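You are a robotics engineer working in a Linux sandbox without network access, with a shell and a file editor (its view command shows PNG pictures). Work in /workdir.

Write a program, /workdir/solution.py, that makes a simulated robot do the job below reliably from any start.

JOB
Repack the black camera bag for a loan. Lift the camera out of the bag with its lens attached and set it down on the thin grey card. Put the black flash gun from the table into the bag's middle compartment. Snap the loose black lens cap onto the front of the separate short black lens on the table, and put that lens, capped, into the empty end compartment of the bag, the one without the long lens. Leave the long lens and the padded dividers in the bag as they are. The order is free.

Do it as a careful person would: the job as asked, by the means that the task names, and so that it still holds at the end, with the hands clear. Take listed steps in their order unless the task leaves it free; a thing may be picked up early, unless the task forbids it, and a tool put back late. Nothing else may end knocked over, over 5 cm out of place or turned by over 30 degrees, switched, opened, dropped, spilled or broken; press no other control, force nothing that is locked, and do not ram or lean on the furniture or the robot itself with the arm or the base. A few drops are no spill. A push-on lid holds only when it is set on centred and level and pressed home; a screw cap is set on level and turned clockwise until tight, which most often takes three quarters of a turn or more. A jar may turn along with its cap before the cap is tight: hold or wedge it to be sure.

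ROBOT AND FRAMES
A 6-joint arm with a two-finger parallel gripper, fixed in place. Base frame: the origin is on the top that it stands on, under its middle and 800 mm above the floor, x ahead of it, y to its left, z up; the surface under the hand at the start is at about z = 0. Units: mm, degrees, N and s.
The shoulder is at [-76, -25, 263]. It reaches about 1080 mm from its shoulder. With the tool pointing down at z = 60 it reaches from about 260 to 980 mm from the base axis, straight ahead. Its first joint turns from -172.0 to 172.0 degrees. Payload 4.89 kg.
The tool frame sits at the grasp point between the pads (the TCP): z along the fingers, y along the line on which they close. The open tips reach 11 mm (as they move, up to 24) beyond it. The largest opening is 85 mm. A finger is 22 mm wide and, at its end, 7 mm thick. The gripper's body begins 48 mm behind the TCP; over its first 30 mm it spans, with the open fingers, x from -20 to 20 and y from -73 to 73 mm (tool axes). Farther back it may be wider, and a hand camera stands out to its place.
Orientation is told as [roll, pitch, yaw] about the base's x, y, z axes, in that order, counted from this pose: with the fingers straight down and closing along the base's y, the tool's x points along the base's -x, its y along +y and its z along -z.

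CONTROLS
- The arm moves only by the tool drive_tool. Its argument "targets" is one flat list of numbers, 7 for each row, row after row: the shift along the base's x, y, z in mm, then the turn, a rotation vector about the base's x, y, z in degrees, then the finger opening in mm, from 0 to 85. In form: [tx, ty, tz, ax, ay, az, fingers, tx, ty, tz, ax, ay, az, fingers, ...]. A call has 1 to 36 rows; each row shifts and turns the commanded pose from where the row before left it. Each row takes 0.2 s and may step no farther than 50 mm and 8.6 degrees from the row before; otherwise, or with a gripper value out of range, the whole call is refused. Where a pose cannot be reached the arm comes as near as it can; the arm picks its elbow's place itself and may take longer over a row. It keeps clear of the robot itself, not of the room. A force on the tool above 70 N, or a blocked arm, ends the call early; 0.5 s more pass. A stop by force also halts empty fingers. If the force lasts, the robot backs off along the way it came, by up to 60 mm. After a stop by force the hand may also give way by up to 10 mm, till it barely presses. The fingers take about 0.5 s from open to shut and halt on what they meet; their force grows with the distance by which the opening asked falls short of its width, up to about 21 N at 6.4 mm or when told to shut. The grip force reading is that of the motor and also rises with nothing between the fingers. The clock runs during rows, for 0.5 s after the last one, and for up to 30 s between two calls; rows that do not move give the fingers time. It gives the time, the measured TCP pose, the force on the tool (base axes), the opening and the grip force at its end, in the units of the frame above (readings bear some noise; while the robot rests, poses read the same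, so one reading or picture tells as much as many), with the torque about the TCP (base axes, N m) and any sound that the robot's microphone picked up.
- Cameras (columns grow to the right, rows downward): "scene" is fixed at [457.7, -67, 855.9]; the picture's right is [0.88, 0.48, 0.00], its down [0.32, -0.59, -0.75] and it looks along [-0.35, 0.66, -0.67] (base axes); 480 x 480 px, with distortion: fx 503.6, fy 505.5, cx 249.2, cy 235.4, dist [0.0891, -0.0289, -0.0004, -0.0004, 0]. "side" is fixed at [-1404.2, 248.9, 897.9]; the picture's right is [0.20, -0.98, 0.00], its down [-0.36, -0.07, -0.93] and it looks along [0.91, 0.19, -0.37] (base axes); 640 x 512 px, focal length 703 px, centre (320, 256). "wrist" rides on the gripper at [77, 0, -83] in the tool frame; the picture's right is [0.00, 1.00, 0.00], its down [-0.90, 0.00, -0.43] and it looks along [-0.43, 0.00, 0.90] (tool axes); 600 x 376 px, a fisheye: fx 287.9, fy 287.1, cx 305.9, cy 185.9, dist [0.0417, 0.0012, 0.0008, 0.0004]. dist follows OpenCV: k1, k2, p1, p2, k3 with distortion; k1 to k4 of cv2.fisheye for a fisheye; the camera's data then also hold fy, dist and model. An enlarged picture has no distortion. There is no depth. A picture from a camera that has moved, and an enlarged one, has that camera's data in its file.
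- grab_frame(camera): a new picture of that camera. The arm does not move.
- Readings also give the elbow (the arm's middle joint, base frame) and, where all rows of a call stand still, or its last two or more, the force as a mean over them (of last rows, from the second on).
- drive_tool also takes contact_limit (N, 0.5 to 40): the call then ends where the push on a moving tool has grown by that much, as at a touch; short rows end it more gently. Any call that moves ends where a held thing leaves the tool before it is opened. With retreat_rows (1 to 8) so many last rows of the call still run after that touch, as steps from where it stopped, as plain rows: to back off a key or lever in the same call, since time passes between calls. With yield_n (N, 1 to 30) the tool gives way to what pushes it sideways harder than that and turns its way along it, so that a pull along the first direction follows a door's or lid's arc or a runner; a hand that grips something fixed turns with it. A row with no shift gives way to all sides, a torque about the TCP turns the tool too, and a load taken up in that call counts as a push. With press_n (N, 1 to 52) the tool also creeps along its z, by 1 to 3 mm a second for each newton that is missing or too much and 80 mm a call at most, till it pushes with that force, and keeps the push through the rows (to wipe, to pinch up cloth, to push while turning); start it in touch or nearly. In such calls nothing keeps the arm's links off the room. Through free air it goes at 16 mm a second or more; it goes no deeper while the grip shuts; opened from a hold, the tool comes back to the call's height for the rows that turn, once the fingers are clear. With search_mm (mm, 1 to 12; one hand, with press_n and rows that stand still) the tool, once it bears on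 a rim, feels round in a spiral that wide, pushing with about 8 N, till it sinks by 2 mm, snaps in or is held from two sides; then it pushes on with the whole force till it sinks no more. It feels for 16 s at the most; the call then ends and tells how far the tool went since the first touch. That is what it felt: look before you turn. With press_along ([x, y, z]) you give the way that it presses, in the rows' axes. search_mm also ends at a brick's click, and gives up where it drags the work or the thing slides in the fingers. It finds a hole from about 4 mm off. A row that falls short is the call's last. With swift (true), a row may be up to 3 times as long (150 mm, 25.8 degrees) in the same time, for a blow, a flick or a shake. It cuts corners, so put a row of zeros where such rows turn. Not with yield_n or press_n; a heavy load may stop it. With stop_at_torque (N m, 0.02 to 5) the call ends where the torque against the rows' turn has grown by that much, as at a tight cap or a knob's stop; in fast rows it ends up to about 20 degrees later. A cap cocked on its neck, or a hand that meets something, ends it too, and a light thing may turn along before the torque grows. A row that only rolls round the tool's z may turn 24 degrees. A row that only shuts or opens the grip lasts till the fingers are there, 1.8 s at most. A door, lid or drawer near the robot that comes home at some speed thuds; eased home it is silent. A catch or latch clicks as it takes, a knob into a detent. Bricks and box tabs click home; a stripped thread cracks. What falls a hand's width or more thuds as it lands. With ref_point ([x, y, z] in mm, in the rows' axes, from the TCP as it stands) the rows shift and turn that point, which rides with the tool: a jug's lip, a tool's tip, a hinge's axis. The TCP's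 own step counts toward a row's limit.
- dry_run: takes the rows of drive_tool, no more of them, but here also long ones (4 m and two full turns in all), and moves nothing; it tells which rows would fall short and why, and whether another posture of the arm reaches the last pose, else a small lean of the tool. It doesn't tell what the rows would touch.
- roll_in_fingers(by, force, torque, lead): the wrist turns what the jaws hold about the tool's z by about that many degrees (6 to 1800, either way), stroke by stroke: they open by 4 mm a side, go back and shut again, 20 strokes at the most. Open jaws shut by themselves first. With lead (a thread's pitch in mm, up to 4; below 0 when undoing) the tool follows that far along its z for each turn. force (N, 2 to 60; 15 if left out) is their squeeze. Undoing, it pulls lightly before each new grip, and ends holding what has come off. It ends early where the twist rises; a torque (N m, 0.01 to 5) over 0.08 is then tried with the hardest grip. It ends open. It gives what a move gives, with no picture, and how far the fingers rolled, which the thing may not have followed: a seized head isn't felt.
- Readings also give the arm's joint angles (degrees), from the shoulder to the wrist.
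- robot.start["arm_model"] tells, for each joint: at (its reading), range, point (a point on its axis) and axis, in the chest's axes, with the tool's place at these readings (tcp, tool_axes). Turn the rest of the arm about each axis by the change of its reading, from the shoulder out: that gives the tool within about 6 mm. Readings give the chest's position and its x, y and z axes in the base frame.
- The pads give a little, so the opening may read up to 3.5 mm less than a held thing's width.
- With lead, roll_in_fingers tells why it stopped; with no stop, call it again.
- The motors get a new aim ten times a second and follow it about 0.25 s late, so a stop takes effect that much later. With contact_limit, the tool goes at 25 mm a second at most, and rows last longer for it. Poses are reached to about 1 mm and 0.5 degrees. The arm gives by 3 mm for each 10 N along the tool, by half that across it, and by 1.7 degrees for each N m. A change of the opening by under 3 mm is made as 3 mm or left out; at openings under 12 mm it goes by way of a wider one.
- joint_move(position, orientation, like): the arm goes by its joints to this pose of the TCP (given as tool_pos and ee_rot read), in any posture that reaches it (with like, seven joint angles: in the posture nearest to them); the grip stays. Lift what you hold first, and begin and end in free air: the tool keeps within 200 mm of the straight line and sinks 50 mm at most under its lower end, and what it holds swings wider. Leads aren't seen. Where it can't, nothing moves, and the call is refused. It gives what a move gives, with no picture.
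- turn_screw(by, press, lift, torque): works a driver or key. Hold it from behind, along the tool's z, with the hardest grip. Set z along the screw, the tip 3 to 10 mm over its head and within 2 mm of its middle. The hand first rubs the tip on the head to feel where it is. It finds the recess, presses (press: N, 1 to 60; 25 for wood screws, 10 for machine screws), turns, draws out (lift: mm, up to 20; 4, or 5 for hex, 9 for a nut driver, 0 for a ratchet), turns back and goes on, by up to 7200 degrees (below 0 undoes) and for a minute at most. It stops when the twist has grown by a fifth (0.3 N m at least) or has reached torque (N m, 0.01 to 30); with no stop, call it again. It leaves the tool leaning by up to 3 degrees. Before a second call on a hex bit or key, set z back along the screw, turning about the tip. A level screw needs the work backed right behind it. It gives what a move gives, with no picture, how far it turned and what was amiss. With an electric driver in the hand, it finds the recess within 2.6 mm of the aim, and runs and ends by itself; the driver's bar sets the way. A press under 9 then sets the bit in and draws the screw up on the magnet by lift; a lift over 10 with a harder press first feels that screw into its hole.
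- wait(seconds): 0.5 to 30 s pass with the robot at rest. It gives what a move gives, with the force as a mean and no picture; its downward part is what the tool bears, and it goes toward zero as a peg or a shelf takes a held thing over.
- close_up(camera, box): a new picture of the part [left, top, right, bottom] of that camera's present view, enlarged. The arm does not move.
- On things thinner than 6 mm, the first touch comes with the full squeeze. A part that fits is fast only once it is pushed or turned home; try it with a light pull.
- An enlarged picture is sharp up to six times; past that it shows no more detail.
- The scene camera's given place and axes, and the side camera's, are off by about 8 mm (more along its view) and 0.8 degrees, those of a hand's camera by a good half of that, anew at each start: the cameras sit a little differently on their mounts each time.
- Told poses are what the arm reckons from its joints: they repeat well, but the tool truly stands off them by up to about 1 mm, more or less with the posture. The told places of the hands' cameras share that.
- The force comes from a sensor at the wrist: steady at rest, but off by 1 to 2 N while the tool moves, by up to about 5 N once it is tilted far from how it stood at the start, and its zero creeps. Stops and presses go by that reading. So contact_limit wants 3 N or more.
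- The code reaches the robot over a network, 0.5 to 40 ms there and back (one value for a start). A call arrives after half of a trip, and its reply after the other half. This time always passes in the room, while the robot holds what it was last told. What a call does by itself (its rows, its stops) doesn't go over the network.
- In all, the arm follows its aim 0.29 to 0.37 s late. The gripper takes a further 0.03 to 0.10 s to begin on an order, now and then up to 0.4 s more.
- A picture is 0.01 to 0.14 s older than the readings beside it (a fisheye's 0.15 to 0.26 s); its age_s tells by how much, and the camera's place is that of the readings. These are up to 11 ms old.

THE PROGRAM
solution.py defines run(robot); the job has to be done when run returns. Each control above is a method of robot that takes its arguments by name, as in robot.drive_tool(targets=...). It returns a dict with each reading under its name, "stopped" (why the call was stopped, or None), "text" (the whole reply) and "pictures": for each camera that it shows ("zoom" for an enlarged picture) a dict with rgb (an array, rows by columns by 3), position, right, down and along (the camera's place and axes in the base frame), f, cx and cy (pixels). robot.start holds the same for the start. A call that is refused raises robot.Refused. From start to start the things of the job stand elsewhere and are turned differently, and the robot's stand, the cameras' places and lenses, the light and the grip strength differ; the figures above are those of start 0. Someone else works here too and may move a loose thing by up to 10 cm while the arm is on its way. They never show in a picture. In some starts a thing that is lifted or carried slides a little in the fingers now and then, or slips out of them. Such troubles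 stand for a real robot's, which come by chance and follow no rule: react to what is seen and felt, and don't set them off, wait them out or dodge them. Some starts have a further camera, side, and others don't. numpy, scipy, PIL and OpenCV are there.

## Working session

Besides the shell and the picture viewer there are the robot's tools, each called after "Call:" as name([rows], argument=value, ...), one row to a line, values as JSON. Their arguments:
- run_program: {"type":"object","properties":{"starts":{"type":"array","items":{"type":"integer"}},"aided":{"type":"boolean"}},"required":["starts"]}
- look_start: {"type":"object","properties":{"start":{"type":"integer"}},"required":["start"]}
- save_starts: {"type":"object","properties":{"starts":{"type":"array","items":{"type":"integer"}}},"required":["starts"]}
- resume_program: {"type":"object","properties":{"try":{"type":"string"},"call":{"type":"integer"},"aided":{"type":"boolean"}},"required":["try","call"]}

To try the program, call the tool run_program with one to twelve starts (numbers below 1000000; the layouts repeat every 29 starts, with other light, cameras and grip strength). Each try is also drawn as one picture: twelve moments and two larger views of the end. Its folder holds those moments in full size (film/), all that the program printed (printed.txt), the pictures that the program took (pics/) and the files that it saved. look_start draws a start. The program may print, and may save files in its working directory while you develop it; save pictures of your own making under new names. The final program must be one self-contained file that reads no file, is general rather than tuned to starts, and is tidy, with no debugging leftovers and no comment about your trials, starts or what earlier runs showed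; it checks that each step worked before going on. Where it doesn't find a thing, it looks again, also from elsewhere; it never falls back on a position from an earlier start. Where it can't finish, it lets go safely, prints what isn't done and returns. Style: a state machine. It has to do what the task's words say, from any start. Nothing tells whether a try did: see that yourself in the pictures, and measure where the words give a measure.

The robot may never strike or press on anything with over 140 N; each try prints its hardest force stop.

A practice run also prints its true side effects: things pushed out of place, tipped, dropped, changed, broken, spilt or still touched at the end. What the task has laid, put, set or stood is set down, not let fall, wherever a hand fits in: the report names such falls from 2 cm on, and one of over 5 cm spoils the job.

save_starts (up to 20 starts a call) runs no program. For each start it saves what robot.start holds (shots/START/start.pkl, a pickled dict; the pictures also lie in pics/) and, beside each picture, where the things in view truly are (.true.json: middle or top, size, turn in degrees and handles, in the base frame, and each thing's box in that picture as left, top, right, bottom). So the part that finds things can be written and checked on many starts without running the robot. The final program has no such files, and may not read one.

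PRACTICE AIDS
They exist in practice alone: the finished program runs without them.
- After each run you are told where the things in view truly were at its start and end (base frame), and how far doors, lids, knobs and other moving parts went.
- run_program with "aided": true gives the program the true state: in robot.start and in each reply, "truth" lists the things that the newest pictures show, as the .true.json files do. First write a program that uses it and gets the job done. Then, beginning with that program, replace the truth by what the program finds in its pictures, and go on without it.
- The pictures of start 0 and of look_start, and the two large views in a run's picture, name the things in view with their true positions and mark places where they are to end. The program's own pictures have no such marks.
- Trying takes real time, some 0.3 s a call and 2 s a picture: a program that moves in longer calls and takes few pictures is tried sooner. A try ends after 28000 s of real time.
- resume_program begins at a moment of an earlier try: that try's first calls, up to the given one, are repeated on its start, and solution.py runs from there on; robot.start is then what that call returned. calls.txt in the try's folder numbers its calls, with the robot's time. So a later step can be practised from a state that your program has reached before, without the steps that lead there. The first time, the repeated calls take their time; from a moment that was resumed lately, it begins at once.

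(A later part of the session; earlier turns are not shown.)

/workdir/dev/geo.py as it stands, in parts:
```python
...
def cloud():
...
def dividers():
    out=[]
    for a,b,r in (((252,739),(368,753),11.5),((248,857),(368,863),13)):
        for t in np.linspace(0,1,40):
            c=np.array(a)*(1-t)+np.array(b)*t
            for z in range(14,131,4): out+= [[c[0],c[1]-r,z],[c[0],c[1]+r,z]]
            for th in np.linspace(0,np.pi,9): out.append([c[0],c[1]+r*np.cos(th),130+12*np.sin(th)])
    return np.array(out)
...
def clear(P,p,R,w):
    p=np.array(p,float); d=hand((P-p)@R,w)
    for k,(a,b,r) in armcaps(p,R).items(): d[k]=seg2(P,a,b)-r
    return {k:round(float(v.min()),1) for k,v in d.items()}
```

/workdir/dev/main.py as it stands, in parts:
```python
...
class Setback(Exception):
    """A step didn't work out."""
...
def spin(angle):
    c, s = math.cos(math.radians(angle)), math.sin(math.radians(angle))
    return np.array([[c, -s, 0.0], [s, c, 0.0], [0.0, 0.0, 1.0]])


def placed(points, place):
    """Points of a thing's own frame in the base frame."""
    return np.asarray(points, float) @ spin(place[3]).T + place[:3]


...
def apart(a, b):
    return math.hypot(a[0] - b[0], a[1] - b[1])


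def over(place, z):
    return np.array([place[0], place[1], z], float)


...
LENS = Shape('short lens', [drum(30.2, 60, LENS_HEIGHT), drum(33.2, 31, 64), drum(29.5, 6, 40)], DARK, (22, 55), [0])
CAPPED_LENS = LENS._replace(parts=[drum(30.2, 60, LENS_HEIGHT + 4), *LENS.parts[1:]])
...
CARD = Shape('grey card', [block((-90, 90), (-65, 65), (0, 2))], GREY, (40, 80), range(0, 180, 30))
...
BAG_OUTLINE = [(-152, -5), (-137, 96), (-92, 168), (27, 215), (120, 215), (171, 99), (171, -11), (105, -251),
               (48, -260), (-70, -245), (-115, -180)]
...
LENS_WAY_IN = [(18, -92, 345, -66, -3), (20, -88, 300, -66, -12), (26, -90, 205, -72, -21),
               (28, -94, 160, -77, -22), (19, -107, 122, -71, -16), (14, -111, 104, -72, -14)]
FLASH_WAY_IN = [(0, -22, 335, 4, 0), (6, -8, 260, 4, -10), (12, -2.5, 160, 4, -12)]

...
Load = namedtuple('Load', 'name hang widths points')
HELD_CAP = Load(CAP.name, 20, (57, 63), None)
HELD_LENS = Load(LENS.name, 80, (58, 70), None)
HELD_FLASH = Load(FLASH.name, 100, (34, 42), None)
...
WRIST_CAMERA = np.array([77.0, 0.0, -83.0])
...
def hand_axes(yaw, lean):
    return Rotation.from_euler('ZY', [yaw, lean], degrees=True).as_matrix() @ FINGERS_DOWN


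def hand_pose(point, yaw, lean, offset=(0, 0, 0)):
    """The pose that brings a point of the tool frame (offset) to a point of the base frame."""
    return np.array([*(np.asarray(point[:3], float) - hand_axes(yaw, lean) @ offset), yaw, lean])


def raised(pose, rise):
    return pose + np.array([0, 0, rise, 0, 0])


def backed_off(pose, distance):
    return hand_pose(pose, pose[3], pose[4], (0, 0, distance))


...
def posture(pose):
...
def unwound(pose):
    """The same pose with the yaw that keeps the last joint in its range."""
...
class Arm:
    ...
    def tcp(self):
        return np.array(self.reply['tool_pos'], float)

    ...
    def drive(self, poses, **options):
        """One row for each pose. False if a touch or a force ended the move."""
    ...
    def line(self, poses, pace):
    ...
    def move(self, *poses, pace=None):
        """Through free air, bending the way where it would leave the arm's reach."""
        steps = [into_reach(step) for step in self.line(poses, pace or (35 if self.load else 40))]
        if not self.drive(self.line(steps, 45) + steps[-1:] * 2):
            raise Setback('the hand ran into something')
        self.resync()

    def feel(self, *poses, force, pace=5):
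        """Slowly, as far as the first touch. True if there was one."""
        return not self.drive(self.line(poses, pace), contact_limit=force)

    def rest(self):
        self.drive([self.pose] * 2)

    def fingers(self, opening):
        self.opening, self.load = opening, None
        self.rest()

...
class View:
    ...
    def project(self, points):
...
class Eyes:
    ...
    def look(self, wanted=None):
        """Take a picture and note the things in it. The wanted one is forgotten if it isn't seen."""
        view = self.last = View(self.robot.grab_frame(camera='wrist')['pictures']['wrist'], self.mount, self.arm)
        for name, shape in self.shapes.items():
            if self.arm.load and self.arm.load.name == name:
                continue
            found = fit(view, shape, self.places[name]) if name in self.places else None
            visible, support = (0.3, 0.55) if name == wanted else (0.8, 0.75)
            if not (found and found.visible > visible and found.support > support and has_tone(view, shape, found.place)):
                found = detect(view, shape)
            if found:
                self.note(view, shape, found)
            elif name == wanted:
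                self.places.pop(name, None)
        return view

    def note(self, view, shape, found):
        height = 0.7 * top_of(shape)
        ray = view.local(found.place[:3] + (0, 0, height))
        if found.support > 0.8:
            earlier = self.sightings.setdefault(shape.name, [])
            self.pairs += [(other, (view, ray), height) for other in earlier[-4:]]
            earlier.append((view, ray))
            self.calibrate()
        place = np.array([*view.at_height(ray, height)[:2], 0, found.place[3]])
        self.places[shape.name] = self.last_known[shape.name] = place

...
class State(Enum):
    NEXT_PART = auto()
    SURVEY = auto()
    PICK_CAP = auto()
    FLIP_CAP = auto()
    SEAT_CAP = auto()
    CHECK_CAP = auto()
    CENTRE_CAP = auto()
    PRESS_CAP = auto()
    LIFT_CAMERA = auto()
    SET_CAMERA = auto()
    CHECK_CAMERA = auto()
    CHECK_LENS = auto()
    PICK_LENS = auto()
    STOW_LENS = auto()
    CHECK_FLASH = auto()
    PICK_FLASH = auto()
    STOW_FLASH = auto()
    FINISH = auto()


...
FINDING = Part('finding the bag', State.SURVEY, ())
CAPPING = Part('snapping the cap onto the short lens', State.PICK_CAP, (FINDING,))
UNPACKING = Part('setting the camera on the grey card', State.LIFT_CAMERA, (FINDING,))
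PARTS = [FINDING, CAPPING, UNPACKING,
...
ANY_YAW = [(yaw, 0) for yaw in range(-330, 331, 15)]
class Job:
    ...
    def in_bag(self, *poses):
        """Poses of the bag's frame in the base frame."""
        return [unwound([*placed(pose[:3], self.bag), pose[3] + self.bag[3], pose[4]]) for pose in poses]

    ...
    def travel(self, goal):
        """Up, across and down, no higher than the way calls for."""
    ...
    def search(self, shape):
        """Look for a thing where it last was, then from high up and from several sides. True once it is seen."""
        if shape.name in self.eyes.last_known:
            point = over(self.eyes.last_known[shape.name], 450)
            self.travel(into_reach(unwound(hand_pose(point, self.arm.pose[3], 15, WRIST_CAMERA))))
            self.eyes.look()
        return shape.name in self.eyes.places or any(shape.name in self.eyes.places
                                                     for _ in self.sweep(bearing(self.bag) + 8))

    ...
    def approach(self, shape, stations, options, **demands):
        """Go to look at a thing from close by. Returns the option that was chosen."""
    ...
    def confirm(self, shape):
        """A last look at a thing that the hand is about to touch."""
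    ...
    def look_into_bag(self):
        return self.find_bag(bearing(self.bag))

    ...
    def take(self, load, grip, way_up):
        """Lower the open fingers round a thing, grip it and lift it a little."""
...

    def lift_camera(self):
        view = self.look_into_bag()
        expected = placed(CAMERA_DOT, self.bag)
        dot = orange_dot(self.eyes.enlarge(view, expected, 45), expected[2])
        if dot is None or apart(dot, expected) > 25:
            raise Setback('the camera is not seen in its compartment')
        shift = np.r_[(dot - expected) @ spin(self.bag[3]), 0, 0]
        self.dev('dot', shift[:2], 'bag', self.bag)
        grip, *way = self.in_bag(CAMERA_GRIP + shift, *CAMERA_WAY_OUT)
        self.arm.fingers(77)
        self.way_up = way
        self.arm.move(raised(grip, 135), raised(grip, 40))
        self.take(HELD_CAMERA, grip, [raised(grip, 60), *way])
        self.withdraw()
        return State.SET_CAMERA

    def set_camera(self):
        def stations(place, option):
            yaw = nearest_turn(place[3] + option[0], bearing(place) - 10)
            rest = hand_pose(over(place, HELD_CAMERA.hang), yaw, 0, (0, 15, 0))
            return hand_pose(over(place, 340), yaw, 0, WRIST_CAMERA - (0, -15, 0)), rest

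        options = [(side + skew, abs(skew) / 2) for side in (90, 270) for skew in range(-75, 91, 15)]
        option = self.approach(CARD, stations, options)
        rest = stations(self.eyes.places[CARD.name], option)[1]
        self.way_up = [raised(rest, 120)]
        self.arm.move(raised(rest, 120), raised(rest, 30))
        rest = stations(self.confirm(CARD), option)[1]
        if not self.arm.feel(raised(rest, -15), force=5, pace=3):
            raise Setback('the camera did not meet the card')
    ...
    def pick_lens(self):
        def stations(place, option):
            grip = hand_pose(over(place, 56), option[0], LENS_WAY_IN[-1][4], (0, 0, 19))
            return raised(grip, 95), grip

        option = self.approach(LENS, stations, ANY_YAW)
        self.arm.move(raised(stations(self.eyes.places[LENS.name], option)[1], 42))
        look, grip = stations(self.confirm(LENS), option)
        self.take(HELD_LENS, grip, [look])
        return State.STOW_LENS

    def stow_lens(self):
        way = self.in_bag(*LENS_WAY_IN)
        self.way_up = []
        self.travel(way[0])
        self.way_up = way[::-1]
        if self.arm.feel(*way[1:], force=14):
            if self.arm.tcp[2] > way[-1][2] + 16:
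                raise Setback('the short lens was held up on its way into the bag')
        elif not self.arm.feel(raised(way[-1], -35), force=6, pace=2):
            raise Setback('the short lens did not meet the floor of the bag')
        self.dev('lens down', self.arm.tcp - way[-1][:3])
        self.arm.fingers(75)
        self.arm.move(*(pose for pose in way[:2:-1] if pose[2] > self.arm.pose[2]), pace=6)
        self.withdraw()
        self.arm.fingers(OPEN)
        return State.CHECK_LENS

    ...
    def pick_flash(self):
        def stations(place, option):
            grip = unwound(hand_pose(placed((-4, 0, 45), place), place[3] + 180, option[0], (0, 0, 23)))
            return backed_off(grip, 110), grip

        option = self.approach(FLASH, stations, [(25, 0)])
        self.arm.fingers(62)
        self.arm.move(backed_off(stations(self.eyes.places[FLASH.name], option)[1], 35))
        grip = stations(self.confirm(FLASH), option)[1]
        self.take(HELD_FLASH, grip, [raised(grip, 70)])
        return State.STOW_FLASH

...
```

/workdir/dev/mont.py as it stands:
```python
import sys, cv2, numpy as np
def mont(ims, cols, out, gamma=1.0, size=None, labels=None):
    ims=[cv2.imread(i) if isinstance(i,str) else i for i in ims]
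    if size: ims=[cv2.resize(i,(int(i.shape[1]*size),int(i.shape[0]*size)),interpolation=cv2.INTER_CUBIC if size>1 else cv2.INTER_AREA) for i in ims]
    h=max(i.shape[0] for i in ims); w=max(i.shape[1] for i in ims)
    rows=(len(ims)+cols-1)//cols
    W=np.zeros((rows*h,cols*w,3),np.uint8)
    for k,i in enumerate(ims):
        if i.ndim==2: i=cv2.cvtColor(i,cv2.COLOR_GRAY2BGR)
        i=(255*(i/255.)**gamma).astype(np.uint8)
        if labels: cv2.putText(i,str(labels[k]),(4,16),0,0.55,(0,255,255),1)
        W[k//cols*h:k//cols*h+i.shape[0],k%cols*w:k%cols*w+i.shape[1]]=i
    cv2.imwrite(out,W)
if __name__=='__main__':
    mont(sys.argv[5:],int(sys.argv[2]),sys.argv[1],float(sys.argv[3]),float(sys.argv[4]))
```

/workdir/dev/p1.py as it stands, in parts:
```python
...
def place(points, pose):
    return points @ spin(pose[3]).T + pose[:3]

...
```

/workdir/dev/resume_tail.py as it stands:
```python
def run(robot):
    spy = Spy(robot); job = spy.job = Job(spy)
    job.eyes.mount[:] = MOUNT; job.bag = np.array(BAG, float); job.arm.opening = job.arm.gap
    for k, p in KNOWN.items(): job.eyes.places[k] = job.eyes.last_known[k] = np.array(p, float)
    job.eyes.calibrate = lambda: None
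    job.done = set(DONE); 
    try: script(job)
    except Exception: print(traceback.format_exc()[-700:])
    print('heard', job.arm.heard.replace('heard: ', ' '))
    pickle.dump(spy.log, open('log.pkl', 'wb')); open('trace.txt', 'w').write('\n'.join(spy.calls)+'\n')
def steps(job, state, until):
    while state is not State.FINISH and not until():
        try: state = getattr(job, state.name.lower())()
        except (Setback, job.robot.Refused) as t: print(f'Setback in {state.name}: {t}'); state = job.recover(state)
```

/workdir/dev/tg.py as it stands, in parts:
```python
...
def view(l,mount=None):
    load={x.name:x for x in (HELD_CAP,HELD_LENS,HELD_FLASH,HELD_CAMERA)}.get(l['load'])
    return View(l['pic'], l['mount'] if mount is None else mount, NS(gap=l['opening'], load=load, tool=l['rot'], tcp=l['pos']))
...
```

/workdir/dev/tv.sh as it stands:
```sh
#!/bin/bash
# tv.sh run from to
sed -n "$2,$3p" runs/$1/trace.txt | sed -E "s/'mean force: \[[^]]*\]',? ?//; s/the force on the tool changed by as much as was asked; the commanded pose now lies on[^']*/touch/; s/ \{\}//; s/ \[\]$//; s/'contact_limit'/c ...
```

View /workdir/pics/m.png

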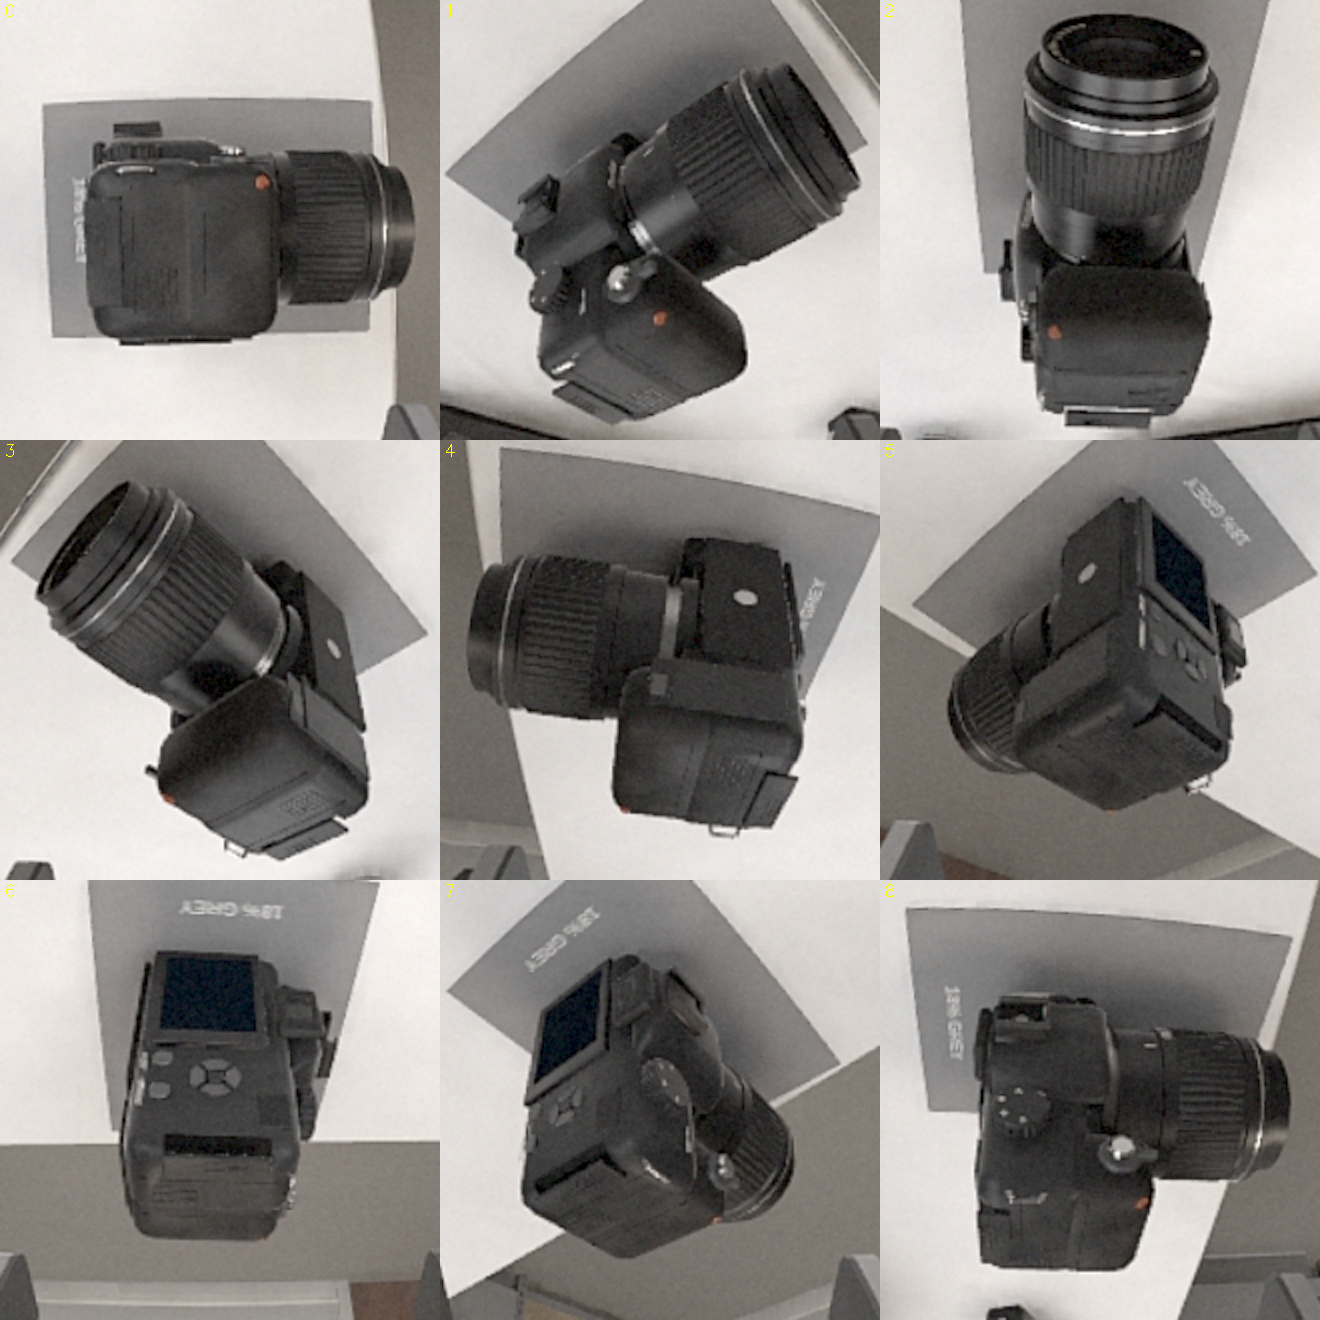

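```bash
cd /workdir; cat dev/geo.py; python3 - <<'EOF'
import sys,pickle,json,glob; sys.path.insert(0,'/workdir/dev')
from tg import *
from mont import mont
T={}
for d in glob.glob('runs/022_start1[268]')+glob.glob('runs/018_start[456]'):
    L=pickle.load(open(d+'/log.pkl','rb'))
    for l in L:
        if l['tag'].split()[1]!='pick_flash': continue
        f=l['truth']['flash gun']; p=l['places'].get('flash gun')
        for k,t in l['truth'].items():
            c=t.get('centre')
            if c and p is not None and apart(c,f['centre'])<90: T[k]=((np.array(c)-p[:3])@spin(p[3])).round().tolist(), t.get('size'), t.get('moves')
for k,v in T.items(): print(k,v)
EOF
ls pics | head -80
```

```text
import sys; sys.path.insert(0,'/workdir/dev')
from lib import *
import os
from scipy.spatial import cKDTree
def cloud():
    if os.path.exists('/workdir/dev/cloud3.npy'): return np.load('/workdir/dev/cloud3.npy')
    C=np.load('/workdir/dev/cloud2.npy')
    vox=np.floor(C[:,:3]/3).astype(np.int64); key=(vox[:,0]*1000+vox[:,1])*1000+vox[:,2]+10
    u=np.unique(key*32+C[:,6].astype(np.int64))//32; k,n=np.unique(u,return_counts=True); k=k[n>=5]
    P=np.c_[k//1000000,(k//1000)%1000,k%1000-10]*3+1.5
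    inner=(P[:,0]>228)&(P[:,0]<385)&(P[:,1]>728)&(P[:,1]<866)
    P=P[~(inner&(P[:,2]>143)&~((P[:,0]<245)&(P[:,1]<745)))]
    inner=(P[:,0]>228)&(P[:,0]<385)&(P[:,1]>720)&(P[:,1]<880)&(P[:,2]<150)
    P=P[~inner&(P[:,2]>20)]
    np.save('/workdir/dev/cloud3.npy',P); return P
def dividers():
    out=[]
    for a,b,r in (((252,739),(368,753),11.5),((248,857),(368,863),13)):
        for t in np.linspace(0,1,40):
            c=np.array(a)*(1-t)+np.array(b)*t
            for z in range(14,131,4): out+= [[c[0],c[1]-r,z],[c[0],c[1]+r,z]]
            for th in np.linspace(0,np.pi,9): out.append([c[0],c[1]+r*np.cos(th),130+12*np.sin(th)])
    return np.array(out)
def seg2(Q,a,b):
    a=np.array(a);d=np.array(b)-a; t=((Q-a)@d/(d@d)).clip(0,1); return np.linalg.norm(Q-a-t[:,None]*d,axis=1)
def ext(d2,x,h):
    dx=abs(x)-h; return np.hypot(np.maximum(d2,0),np.maximum(dx,0))+np.minimum(np.maximum(d2,dx),0)
def box(Q,lo,hi):
    d=np.maximum(np.array(lo)-Q,Q-np.array(hi)); return np.linalg.norm(np.maximum(d,0),axis=1)+np.minimum(d.max(1),0)
def tipext(w): return 11+math.sqrt(57.5**2-(w/2-5.7)**2)-44
def hand(Q,w):
    "Q in tool frame -> dict of distances"
    e=tipext(w); Y=np.c_[abs(Q[:,1]),Q[:,2]]; piv=np.array([w/2+25.5,e-51]); o=np.array([30.6,-83.5]); d=np.linalg.norm(piv-o); a=(31.7**2-47.7**2+d*d)/(2*d); u=(piv-o)/d
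    dr=o+a*u+math.sqrt(31.7**2-a*a)*np.array([u[1],-u[0]]); j=[w/2+7.5,e-44.5]
    S=np.c_[Q[:,0],Y]
    Cq=(Q-[82,0,-97])@np.array([[.9,0,-.43],[0,1,0],[.43,0,.9]])
    return dict(finger=box(S,[-11,w/2,e-42],[11,w/2+13,e]),coupler=ext(np.minimum(seg2(Y,piv,dr),seg2(Y,piv,j))-5.5,Q[:,0],13),driver=ext(seg2(Y,o,dr)-7,Q[:,0],6),
        spring=ext(seg2(Y,j,[13.2,-77.5])-6,Q[:,0],19.5),palm=box(Q,[-18,-42,-102],[18,42,-52]),body=ext(np.hypot(Q[:,0],Q[:,1])-38,Q[:,2]+200,100),
        box=box(Q,[-54,-16,-121],[-30,16,-83]),cam=np.minimum(box(Cq,[-13]*3,[13]*3),seg2(Q,[36,0,-122],[72,0,-104])-6))
def armcaps(p,R):
    a=R[:,2]; W=p-242*a; w=W[:2]-[60,0]; t=math.atan2(w[1],w[0])-math.asin(134/np.linalg.norm(w))
    u=np.array([math.cos(t),math.sin(t),0]); n=np.array([-u[1],u[0],0]); z5=np.cross(n,a); z5/=np.linalg.norm(z5)
    P=W+100*z5; F=P-127*n; S=np.array([60,0,263])+7*n; d=F-S; D=min(np.linalg.norm(d),816.9); d/=np.linalg.norm(d)
    x=(425**2-392**2+D*D)/(2*D); E=S+x*d+math.sqrt(425**2-x*x)*np.cross(d,n)
    return dict(w3=(W+50*a,W-20*a,42),w2=(W,P+20*z5,42),w1=(P,F-22*n,44),fore=(F,E,42))
def clear(P,p,R,w):
    p=np.array(p,float); d=hand((P-p)@R,w)
    for k,(a,b,r) in armcaps(p,R).items(): d[k]=seg2(P,a,b)-r
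    return {k:round(float(v.min()),1) for k,v in d.items()}
flash gun ([-2.0, -0.0, 30.0], [60.0, 38.0, 100.0], None)
flash battery door ([-15.0, 1.0, 61.0], None, 'turns')
flash lock wheel ([-44.0, -0.0, 30.0], None, 'turns')
flash head ([51.0, -0.0, 30.0], None, 'turns')
flash test button ([-26.0, -21.0, 45.0], None, 'slides')
m.png
m2.png
scenes0.png
scenes1.png
```

```bash
cd /workdir; python3 - <<'EOF'
import sys,pickle,json,glob; sys.path.insert(0,'/workdir/dev')
from tg import *
from mont import mont
ims=[];labs=[]
C=[]
for d in sorted(glob.glob('runs/022_*')+glob.glob('runs/018_*')+glob.glob('runs/00*')+glob.glob('runs/01[0-3]*')):
    try: L=pickle.load(open(d+'/log.pkl','rb'))
    except Exception: continue
    for i,l in enumerate(L):
        try:
            if l['pic']['rgb'].shape[0]!=376 or l['load']=='flash gun': continue
            p=l['places'].get('flash gun')
            if p is None: continue
            v=view(l)
        except Exception: continue
        c=p[:3]+(0,0,30); u=v.project(c)
        if not(60<u[0]<540 and 40<u[1]<250): continue
        e=(v.origin-c)@spin(p[3]); C.append((abs(e[1])/np.linalg.norm(e)**2,np.sign(e[1]),d,i,u,l['pic']['rgb']))
for s in (1,-1):
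    for c in sorted([c for c in C if c[1]==s],key=lambda c:-c[0])[:3]:
        u,w=c[4].astype(int); im=cv2.copyMakeBorder(c[5][...,::-1],200,200,200,200,0)[w+200-60:w+200+60,u+200-80:u+200+80]
        ims.append(cv2.resize(im,None,fx=2.7,fy=2.7,interpolation=cv2.INTER_CUBIC)); labs.append(f'{c[1]} {c[2][5:]} {c[3]}')
mont(ims,3,'/workdir/pics/m.png',0.55,1.0,labs)
EOF
grep -ho '"name": "[^"]*flash[^"]*"' -r shots | sort | uniq -c
```

```text
     87 "name": "flash gun"
```

View /workdir/pics/m.png

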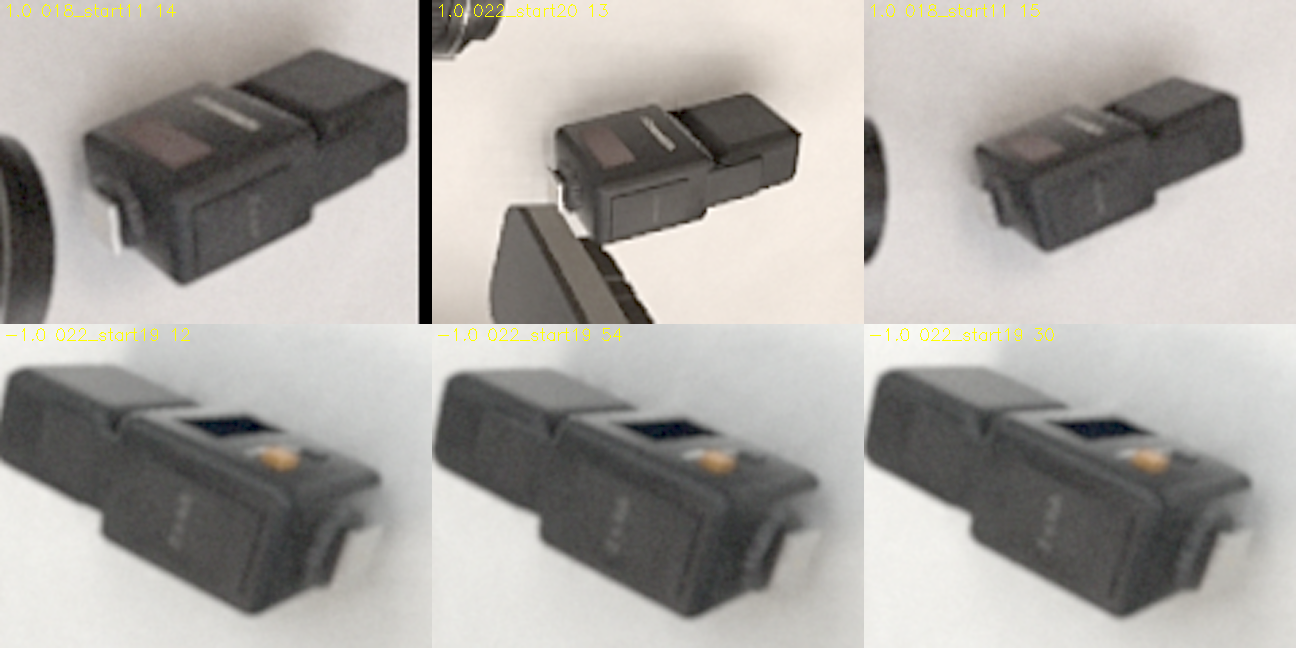

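```bash
cd /workdir; cat > dev/tz.py <<'EOF'
import sys; sys.path.insert(0,'/workdir/dev')
import geo, main as M, numpy as np
P=np.vstack([geo.cloud(),geo.dividers()]); bag=np.array([310,805,0,0.])
def cl(pose,w):
    p=np.array(pose[:3])+bag[:3]; d=geo.clear(P,p,M.hand_axes(pose[3],pose[4]),w); return {k:v for k,v in d.items() if v<16}
for z in (104,86,78,70,62): print(z,cl((14,-111,z,-72,-14),75))
for z in (120,116,112,108,104): print(z,cl((12,-2.5,z,4,-12),44))
for p in M.LENS_WAY_IN: print(p,cl(p,75))
EOF
python3 dev/tz.py
```

```text
104 {'finger': 6.1, 'coupler': 1.4, 'driver': 0.3, 'spring': 1.7, 'palm': -1.8, 'body': 7.3, 'box': 3.9}
86 {'finger': 6.1, 'coupler': 3.8, 'driver': 2.3, 'spring': 3.9, 'palm': 4.5, 'body': 5.3, 'box': 5.8}
78 {'finger': 6.8, 'coupler': -0.3, 'driver': 3.3, 'spring': 3.1, 'palm': 2.6, 'body': 6.5, 'box': 7.0}
70 {'finger': 12.3, 'coupler': 1.7, 'driver': 5.5, 'spring': 2.2, 'palm': 0.6, 'body': 7.7, 'box': 7.6}
62 {'finger': 15.2, 'coupler': 0.9, 'driver': 7.9, 'spring': 1.4, 'palm': -0.8, 'body': 8.6, 'box': 9.7}
120 {'finger': 7.6, 'coupler': 0.5, 'spring': 10.2, 'cam': 7.7}
116 {'finger': 7.6, 'coupler': -1.8, 'spring': 9.2, 'cam': 5.5}
112 {'finger': 7.6, 'coupler': -5.0, 'spring': 8.3, 'cam': 3.4}
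108 {'finger': 7.6, 'coupler': -5.4, 'spring': 7.6, 'cam': 1.0}
104 {'finger': 7.6, 'coupler': -5.5, 'spring': 7.1, 'palm': 14.0, 'cam': 0.0}
(18, -92, 345, -66, -3) {}
(20, -88, 300, -66, -12) {}
(26, -90, 205, -72, -21) {'finger': 2.8, 'coupler': 2.0, 'spring': 4.4, 'palm': 14.1}
(28, -94, 160, -77, -22) {'finger': 1.5, 'coupler': -1.3, 'driver': 15.1, 'spring': 8.5, 'box': 14.0}
(19, -107, 122, -71, -16) {'finger': 0.0, 'coupler': -4.3, 'driver': -3.9, 'spring': 4.6, 'palm': 2.4, 'box': 6.7}
(14, -111, 104, -72, -14) {'finger': 6.1, 'coupler': 1.4, 'driver': 0.3, 'spring': 1.7, 'palm': -1.8, 'body': 7.3, 'box': 3.9}
```

```bash
cd /workdir; dev/tv.sh 022_start18 52 63 120; cat > dev/s_deep.py <<'EOF'
MOUNT=[-0.48, -1.83, -3.47, -0.17, 0.12, 0.42]; BAG=[824.4, 383.8, 0.0, 315.4]
KNOWN={'short lens':[507,142,0,0]}; DONE=[FINDING]
def script(job):
    job.eyes.shapes={LENS.name:CAPPED_LENS}; a=job.arm
    def stations(place, option):
        grip = hand_pose(over(place, 38), option[0], LENS_WAY_IN[-1][4], (0, 0, 19))
        return raised(grip, 113), grip
    option = job.approach(LENS, stations, ANY_YAW)
    look, grip = stations(job.eyes.places[LENS.name], option)
    a.move(raised(grip,60))
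    job.take(HELD_LENS, grip, [look])
    way=job.in_bag(*LENS_WAY_IN); job.travel(way[0]); a.move(way[1]); 
    for p in a.line(way[2:]+[raised(way[-1],-42)],12):
        hit=a.feel(p,force=8); a.rest()
        if a.tcp[2]<215: print(int(a.tcp[2]),np.round(a.reply['contact_force']).astype(int).tolist(),end=' ')
        if hit: break
    job.robot.grab_frame(camera='wrist')
    a.fingers(75); print('open',a.reply['contact_force'])
    for p in a.line([q for q in way[:1:-1] if q[2]>a.pose[2]],12):
        a.drive([p]); a.rest(); print(int(a.tcp[2]),np.round(a.reply['contact_force']).astype(int).tolist(),end=' ')
    a.move(way[1],way[0])
EOF
cat dev/main.py dev/tail.py dev/resume_tail.py dev/s_deep.py > solution.py
```

```text
52 check_camera t=104.3 n=5 p=[401.5, 462.2, 244.6] r=[-0.3, 0.0, 40.3] F=[0.3, 0.6, -0.4] w=85.3
53 check_camera grab_frame
54 check_camera close_up
55 check_lens t=111.2 n=30 p=[794.3, 330.2, 362.5] r=[0.3, 25.2, -119.3] F=[-1.1, 1.7, 0.1] w=85.3
56 check_lens grab_frame
57 pick_lens t=115.7 n=17 p=[507.8, 145.2, 169.8] r=[0.1, -14.1, -105.1] F=[-0.2, 0.3, 0.4] w=85.3
58 pick_lens grab_frame
59 pick_lens t=117.5 n=4 p=[509.4, 146.7, 115.8] r=[0.1, -14.1, -105.0] F=[0.0, 0.3, 0.1] w=85.3
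60 pick_lens grab_frame
61 pick_lens t=120.3 n=9 {cl: 5} p=[508.5, 145.4, 74.9] r=[0.1, -14.1, -105.0] F=[0.0, 0.1, 0.7] w=85.3
62 pick_lens t=122.3 n=2 p=[508.4, 145.9, 74.6] r=[-0.2, -13.9, -105.0] F=[0.5, 0.4, 0.1] w=66.7
63 pick_lens t=124.0 n=5 p=[508.0, 145.6, 104.3] r=[-0.2, -13.9, -105.0] F=[0.3, 0.3, -4.4] w=66.7
```

Call:
resume_program(try="022_start18", call=56, aided=true)

```text
start 18: the program ran to its end; ended at 212 s after 81 calls; force stops 0; side effects: none; picture: runs/024_start18/film.png
truly, at the start (base frame, mm): reflex camera middle [793.0, 416.0, 74.0], turned 176.0 degrees; grey card middle [392.0, 474.0, 1.0], turned 41.0 degrees; flash gun middle [685.0, 682.0, 30.0], turned -101.0 degrees; fixed telephoto lens middle [507.0, 144.0, 42.0], turned -1.0 degrees; zip pull middle [696.0, 214.0, 231.0], turned -129.0 degrees
truly, at the end (base frame, mm): reflex camera middle [401.0, 458.0, 64.0], turned -42.0 degrees; grey card middle [392.0, 474.0, 1.0], turned 41.0 degrees; flash gun middle [685.0, 682.0, 30.0], turned -101.0 degrees; middle bag compartment top [828.0, 390.0, 12.0], turned -135.0 degrees; fixed telephoto lens middle [754.0, 292.0, 54.0], turned -13.0 degrees; zip pull middle [696.0, 214.0, 231.0], turned -129.0 degrees; zip pull middle [783.0, 194.0, 205.0], turned -115.0 degrees; tablet strap middle [908.0, 312.0, 196.0], its own corners [[893.0, 343.0, 127.0], [864.0, 309.0, 127.0], [919.0, 284.0, 259.0], [956.0, 305.0, 268.0]], 55% lying open; camera bag middle [851.0, 377.0, 138.0]; fifty-five millimetre lens cap middle [754.0, 292.0, 98.0], turned -146.0 degrees; right padded divider middle [801.0, 343.0, 77.0], turned -135.0 degrees; focus ring middle [754.0, 292.0, 63.0], turned to 0.0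 degrees (shut 0.0, open 150.0); right divider tab middle [736.0, 399.0, 75.0], turned to 0.0 degrees (shut -70.0, open 70.0); right divider front hook tape middle [729.0, 409.0, 75.0], turned to -0.0 degrees (shut -25.0, open 25.0); shoulder strap middle [916.0, 285.0, 82.0], its own corners [[1031.0, 520.0, 221.0], [675.0, 197.0, 214.0], [801.0, 143.0, 33.0], [1029.0, 333.0, 3.0]], 49% lying open; left padded divider middle [877.0, 425.0, 77.0], turned -135.0 degrees
truly, parts that move: card door turns from 0 (shut) to 120 (open) degrees: -0 at the start, -0 to -0 on the way, -0 at the end; camera power switch turns from 0 (shut) to 35 (open) degrees: 0 at the start, 0 to 0 on the way, 0 at the end; shutter button slides from 0 (shut) to 2 (open) mm: -0 at the start, -0 to -0 on the way, -0 at the end; mode dial turns from 0 (shut) to 180 (open) degrees: 0 at the start, 0 to 0 on the way, 0 at the end; zoom ring turns from 0 (shut) to 70 (open) degrees: 0.2 at the start, 0.2 to 0.2 on the way, 0.2 at the end; flash lock wheel turns from 0 (shut) to 120 (open) degrees: 0 at the start, 0 to 0 on the way, 0 at the end; zoom sleeve slides from 0 (shut) to -30 (open) mm: -0.1 at the start, -0.1 to -0.1 on the way, -0.1 at the end; right divider tab turns from -70 (shut) to 70 (open) degrees: -0.1 at the start, -0.1 to 0 on the way, 0 at the end
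204 [0, 0, -4] 192 [1, 0, -4] 181 [1, 0, -4] 170 [1, 0, -4] 159 [1, 0, -4] 149 [1, 0, -3] 139 [2, 0, -4] 129 [2, 0, -4] 120 [2, 1, -4] 111 [1, 0, -4] 102 [0, 0, -4] 91 [1, 1, -4] 81 [0, 0, -3] 70 [0, 0, -4] 68 [0, 0, -3] open [0.3, 0.3, 0.2]
80 [0, 0, 0] 92 [1, 0, -1] 103 [1, 0, 0] 112 [0, 1, -1] 121 [0, 1, -2] 131 [1, 0, 0] 140 [1, 0, 0] 150 [1, 0, -1] 159 [0, 0, -1] 170 [1, 0, 0] 182 [1, 0, -1] 193 [1, 0, -1] 204 [1, 0, -1] heard
```

```bash
cd /workdir; cat > dev/tz.py <<'EOF'
import sys; sys.path.insert(0,'/workdir/dev')
import geo, main as M, numpy as np, math
P=np.vstack([geo.cloud(),geo.dividers()]); bag=np.array([310,805,0,0.])
def cl(pose,w):
    p=np.array(pose[:3])+bag[:3]; d=geo.clear(P,p,M.hand_axes(pose[3],pose[4]),w); return {k:v for k,v in d.items() if v<16}
for lean in (-12,-8,-4,0):
  for x in (12,4,-4): print(lean,x,cl((x,-2.5,116,4,lean),44))
for lp,ls,tx,tz in ((25,-12,-4,45),(35,-12,0.5,40),(40,-8,3,40),(40,-8,4.5,38),(45,-4,6,40),(45,-8,8,38)):
    t=math.radians(lp-ls); a,b=72-tx,tz-4
    print(lp,ls,'hang',round(a*math.sin(t)+b*math.cos(t)+23*math.cos(math.radians(ls)),1),'head corner',round(-23*math.sin(math.radians(ls))-(a*math.cos(t)-b*math.sin(t)),1),'overlap',round((60-tz)/math.cos(math.radians(lp)),1),'button gap',round(tx-(50-tz)*math.tan(math.radians(lp))-11/math.cos(math.radians(lp))+22,1))
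C=np.load('/workdir/dev/cloud2.npy')[:,:3]-bag[:3]
for z in (20,40,60,80,100,130):
    s=C[(abs(C[:,1])<25)&(abs(C[:,2]-z)<6)&(C[:,0]>60)&(C[:,0]<160)]; print(z,len(s),np.percentile(s[:,0],[10,50,90]).round() if len(s) else '')
EOF
python3 dev/tz.py
```

```text
-12 12 {'finger': 7.6, 'coupler': -1.8, 'spring': 9.2, 'cam': 5.5}
-12 4 {'finger': 8.5, 'coupler': -1.7, 'spring': 10.2, 'cam': -0.1}
-12 -4 {'finger': 9.1, 'coupler': -1.6, 'spring': 9.8, 'cam': -6.4}
-8 12 {'finger': 7.6, 'coupler': -1.4, 'spring': 9.1, 'cam': 13.5}
-8 4 {'finger': 8.6, 'coupler': -1.0, 'spring': 10.0, 'cam': 7.6}
-8 -4 {'finger': 9.1, 'coupler': -0.9, 'spring': 10.2, 'cam': 1.6}
-4 12 {'finger': 7.7, 'coupler': -0.9, 'spring': 8.7}
-4 4 {'finger': 8.6, 'coupler': -0.2, 'spring': 9.6, 'cam': 14.8}
-4 -4 {'finger': 9.1, 'coupler': 0.1, 'spring': 10.3, 'cam': 9.1}
0 12 {'finger': 7.8, 'coupler': -1.1, 'spring': 8.2}
0 4 {'finger': 8.7, 'coupler': -0.5, 'spring': 9.2}
0 -4 {'finger': 9.2, 'coupler': 0.2, 'spring': 9.9}
25 -12 hang 101.0 head corner -31.2 overlap 16.6 button gap 3.5
35 -12 hang 99.3 head corner -17.7 overlap 24.4 button gap 2.1
40 -8 hang 98.1 head corner -16.2 overlap 26.1 button gap 2.2
40 -8 hang 95.7 head corner -16.7 overlap 28.7 button gap 2.1
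45 -4 hang 96.4 head corner -14.5 overlap 28.3 button gap 2.4
45 -8 hang 94.4 head corner -8.2 overlap 31.1 button gap 2.4
20 596 [86. 90. 93.]
40 2358 [87. 90. 94.]
60 1575 [83. 87. 90.]
80 444 [79. 84. 96.]
100 1541 [84. 87. 90.]
130 3151 [80. 82. 87.]
```

```bash
cd /workdir; cp dev/main.py dev/main_v2.py; python3 - <<'EOF'
s=open('dev/main.py').read()
def rep(a,b):
    global s
    assert s.count(a)==1,(s.count(a),a)
    s=s.replace(a,b)
rep("FLASH_WAY_IN = [(0, -22, 335, 4, 0), (6, -8, 260, 4, -10), (12, -2.5, 160, 4, -12)]",
    "FLASH_WAY_IN = [(-8, -22, 335, 4, 0), (-5, -8, 260, 4, -3), (-4, -2.5, 160, 4, -4)]")
rep("HELD_LENS = Load(LENS.name, 80,","HELD_LENS = Load(LENS.name, 62,")
rep("""            visible, support = (0.3, 0.55) if name == wanted else (0.8, 0.75)""","""            visible, support = (0.15, 0.6) if name == wanted else (0.8, 0.75)""")
rep("""        if found.support > 0.8:
            earlier""","""        if found.support > 0.8 and found.visible > 0.3:
            earlier""")
rep("""        \"\"\"Look for a thing where it last was, then from high up and from several sides. True once it is seen.\"\"\"
        if shape.name in self.eyes.last_known:""","""        \"\"\"Look for a thing where it last was, then from high up and from several sides. True once it is seen.\"\"\"
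        if self.arm.load:
            raise Setback(f'the {shape.name} has to be looked for with an empty hand')
        if shape.name in self.eyes.last_known:""")
rep("""    def lift_camera(self):
        view = self.look_into_bag()
""","""    def find_card(self):
        def stations(place, option):
            return [hand_pose(over(place, 400), option[0], 15, WRIST_CAMERA)]

        self.approach(CARD, stations, ANY_YAW)
        return State.LIFT_CAMERA

    def lift_camera(self):
        view = self.look_into_bag()
""")
rep("""    LIFT_CAMERA = auto()""","""    FIND_CARD = auto()
    LIFT_CAMERA = auto()""")
rep("'setting the camera on the grey card', State.LIFT_CAMERA","'setting the camera on the grey card', State.FIND_CARD")
rep("""            return hand_pose(over(place, 340), yaw, 0, WRIST_CAMERA - (0, -15, 0)), rest

        options = [(side + skew, abs(skew) / 2) for side in (90, 270) for skew in range(-75, 91, 15)]
        option = self.approach(CARD, stations, options)
        rest = stations(self.eyes.places[CARD.name], option)[1]
        self.way_up = [raised(rest, 120)]
        self.arm.move(raised(rest, 120), raised(rest, 30))
        rest = stations(self.confirm(CARD), option)[1]
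""","""            return raised(rest, 30), rest

        options = [(side + skew, abs(skew) / 4) for side in (90, 270) for skew in range(-75, 91, 15)]
        option = self.approach(CARD, stations, options)
        rest = stations(self.eyes.places[CARD.name], option)[1]
        self.way_up = [raised(rest, 120)]
        self.arm.move(raised(rest, 22))
""")
rep("""            grip = hand_pose(over(place, 56), option[0], LENS_WAY_IN[-1][4], (0, 0, 19))
            return raised(grip, 95), grip""","""            grip = hand_pose(over(place, 38), option[0], LENS_WAY_IN[-1][4], (0, 0, 19))
            return raised(grip, 113), grip""")
rep("option)[1], 42))","option)[1], 60))")
rep("raised(way[-1], -35), force=6, pace=2)","raised(way[-1], -52), force=6, pace=2.5)")
rep("placed((-4, 0, 45), place), place[3] + 180","placed((6, 0, 42), place), place[3] + 180")
rep("[(25, 0)]","[(45, 0)]")
open('dev/main.py','w').write(s)
EOF
cat > dev/tz.py <<'EOF'
import sys; sys.path.insert(0,'/workdir/dev')
import geo, main as M, numpy as np, math
from main import *
C=geo.cloud()-[310,805,0]
for bag,fl in (([310,805,0,0],[3,917,0,111]),([310,855,0,0],[3,967,0,111]),([824,385,0,-45],[685,683,0,66])):
    P=placed(C,np.array(bag,float)); fl=np.array(fl,float)
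    g=unwound(hand_pose(placed((6,0,42),fl),fl[3]+180,45,(0,0,23)))
    for p in (backed_off(g,110),g): print(posture(p),{k:v for k,v in geo.clear(P,p[:3],hand_axes(*p[3:]),62).items() if v<70})
EOF
python3 dev/tz.py
```

```text
Posture(amiss=0, roll=np.float64(153.2557506670649), height=np.float64(244.01870223750495)) {'coupler': 48.4, 'driver': 47.6, 'w1': 53.0, 'fore': 69.5}
Posture(amiss=0, roll=np.float64(156.2134313114691), height=np.float64(164.67919104423814)) {'w1': -18.6, 'fore': -2.4}
Posture(amiss=0, roll=np.float64(154.10642417199313), height=np.float64(243.55323969669107)) {'coupler': 48.4, 'driver': 47.6, 'w1': 50.0, 'fore': 66.8}
Posture(amiss=0, roll=np.float64(156.78051988433623), height=np.float64(164.4000884364778)) {'w1': -20.0, 'fore': -3.9}
Posture(amiss=0, roll=np.float64(152.2723177675752), height=np.float64(244.5741472447707)) {'coupler': 50.1, 'driver': 49.5, 'w1': 57.8}
Posture(amiss=0, roll=np.float64(155.31135611386014), height=np.float64(165.13621257340338)) {'w1': -14.9, 'fore': 1.7}
```

```bash
cd /workdir; cat > dev/tz.py <<'EOF'
import sys; sys.path.insert(0,'/workdir/dev')
import geo, main as M, numpy as np, math
from main import *
C=geo.cloud()-[310,805,0]
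for bag,fl in (([310,805,0,0],[3,917,0,111]),([310,855,0,0],[3,967,0,111]),([824,385,0,-45],[685,683,0,66])):
  P=placed(C,np.array(bag,float)); fl=np.array(fl,float)
  for lean in (25,30,33,36,40):
    p=unwound(hand_pose(placed((2,0,41),fl),fl[3]+180,lean,(0,0,23)))
    print(lean,np.round(posture(p)),{k:v for k,v in geo.clear(P,p[:3],hand_axes(*p[3:]),62).items() if v<70 and k[0] in 'wf'})
EOF
python3 dev/tz.py; python3 - <<'EOF'
import glob,json
S=set()
for f in glob.glob('/workdir/shots/*/pics/*scene.true.json'):
    T=json.load(open(f)); T=T if isinstance(T,list) else T.get('things',T)
    d={t['name']:t for t in T}
    if 'flash gun' in d and 'reflex camera' in d: S.add((tuple(d['flash gun']['centre'][:2]),d['flash gun']['yaw'],tuple(d['reflex camera']['centre'][:2])))
print(S)
EOF
```

```text
25 [  0. 153. 243.] {'w1': 21.3, 'fore': 34.9}
30 [  0. 153. 226.] {'w1': 13.8, 'fore': 29.8}
33 [  0. 154. 214.] {'w1': 11.9, 'fore': 28.3}
36 [  0. 154. 202.] {'w1': 6.5, 'fore': 20.7}
40 [  0. 155. 186.] {'w1': -0.2, 'fore': 13.4}
25 [  0. 154. 243.] {'w1': 20.2, 'fore': 33.8}
30 [  0. 154. 226.] {'w1': 12.3, 'fore': 28.3}
33 [  0. 154. 214.] {'w1': 10.6, 'fore': 27.1}
36 [  0. 155. 202.] {'w1': 4.7, 'fore': 19.3}
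40 [  0. 155. 186.] {'w1': -1.1, 'fore': 12.3}
25 [  0. 152. 244.] {'w1': 25.0, 'fore': 38.4}
30 [  0. 152. 226.] {'w1': 18.1, 'fore': 33.7}
33 [  0. 153. 215.] {'w1': 16.0, 'fore': 31.8}
36 [  0. 153. 203.] {'w1': 10.3, 'fore': 24.6}
40 [  0. 154. 186.] {'w1': 2.2, 'fore': 16.6}
{((967.0, -2.0), -146.0, (855.0, -267.0)), ((2.0, 967.0), -56.0, (267.0, 855.0)), ((685.0, 682.0), -101.0, (793.0, 416.0)), ((649.0, 647.0), -101.0, (758.0, 380.0)), ((2.0, 917.0), -56.0, (267.0, 805.0))}
```

```bash
cd /workdir; cat > dev/tz.py <<'EOF'
import sys; sys.path.insert(0,'/workdir/dev')
import geo, numpy as np, math, cv2
from main import *
from scipy.spatial import ConvexHull
C=geo.cloud()-[310,805,0]
C=C[(C[:,0]>-170)&(C[:,0]<200)&(C[:,1]>-275)&(C[:,1]<240)]
img=np.zeros((420,560)); 
for p in C: i,j=int(p[0]+200),int(p[1]+290); img[i-1:i+2,j-1:j+2]=np.maximum(img[i-1:i+2,j-1:j+2],p[2])
im=cv2.applyColorMap((img/300*255).astype(np.uint8),cv2.COLORMAP_JET); im=cv2.resize(im,None,fx=2,fy=2,interpolation=cv2.INTER_NEAREST)
cv2.polylines(im,[np.array([((y+290)*2,(x+200)*2) for x,y in BAG_OUTLINE])],True,(255,255,255))
for x in range(-160,200,40):
    for y in range(-240,240,40):
        h=img[x+190:x+210,y+280:y+300].max()
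        if h: cv2.putText(im,str(int(h)),((y+290)*2-12,(x+200)*2),0,0.45,(255,255,255),1)
cv2.imwrite('/workdir/pics/m.png',im)
EOF
python3 dev/tz.py
```

```text
(no output)
```

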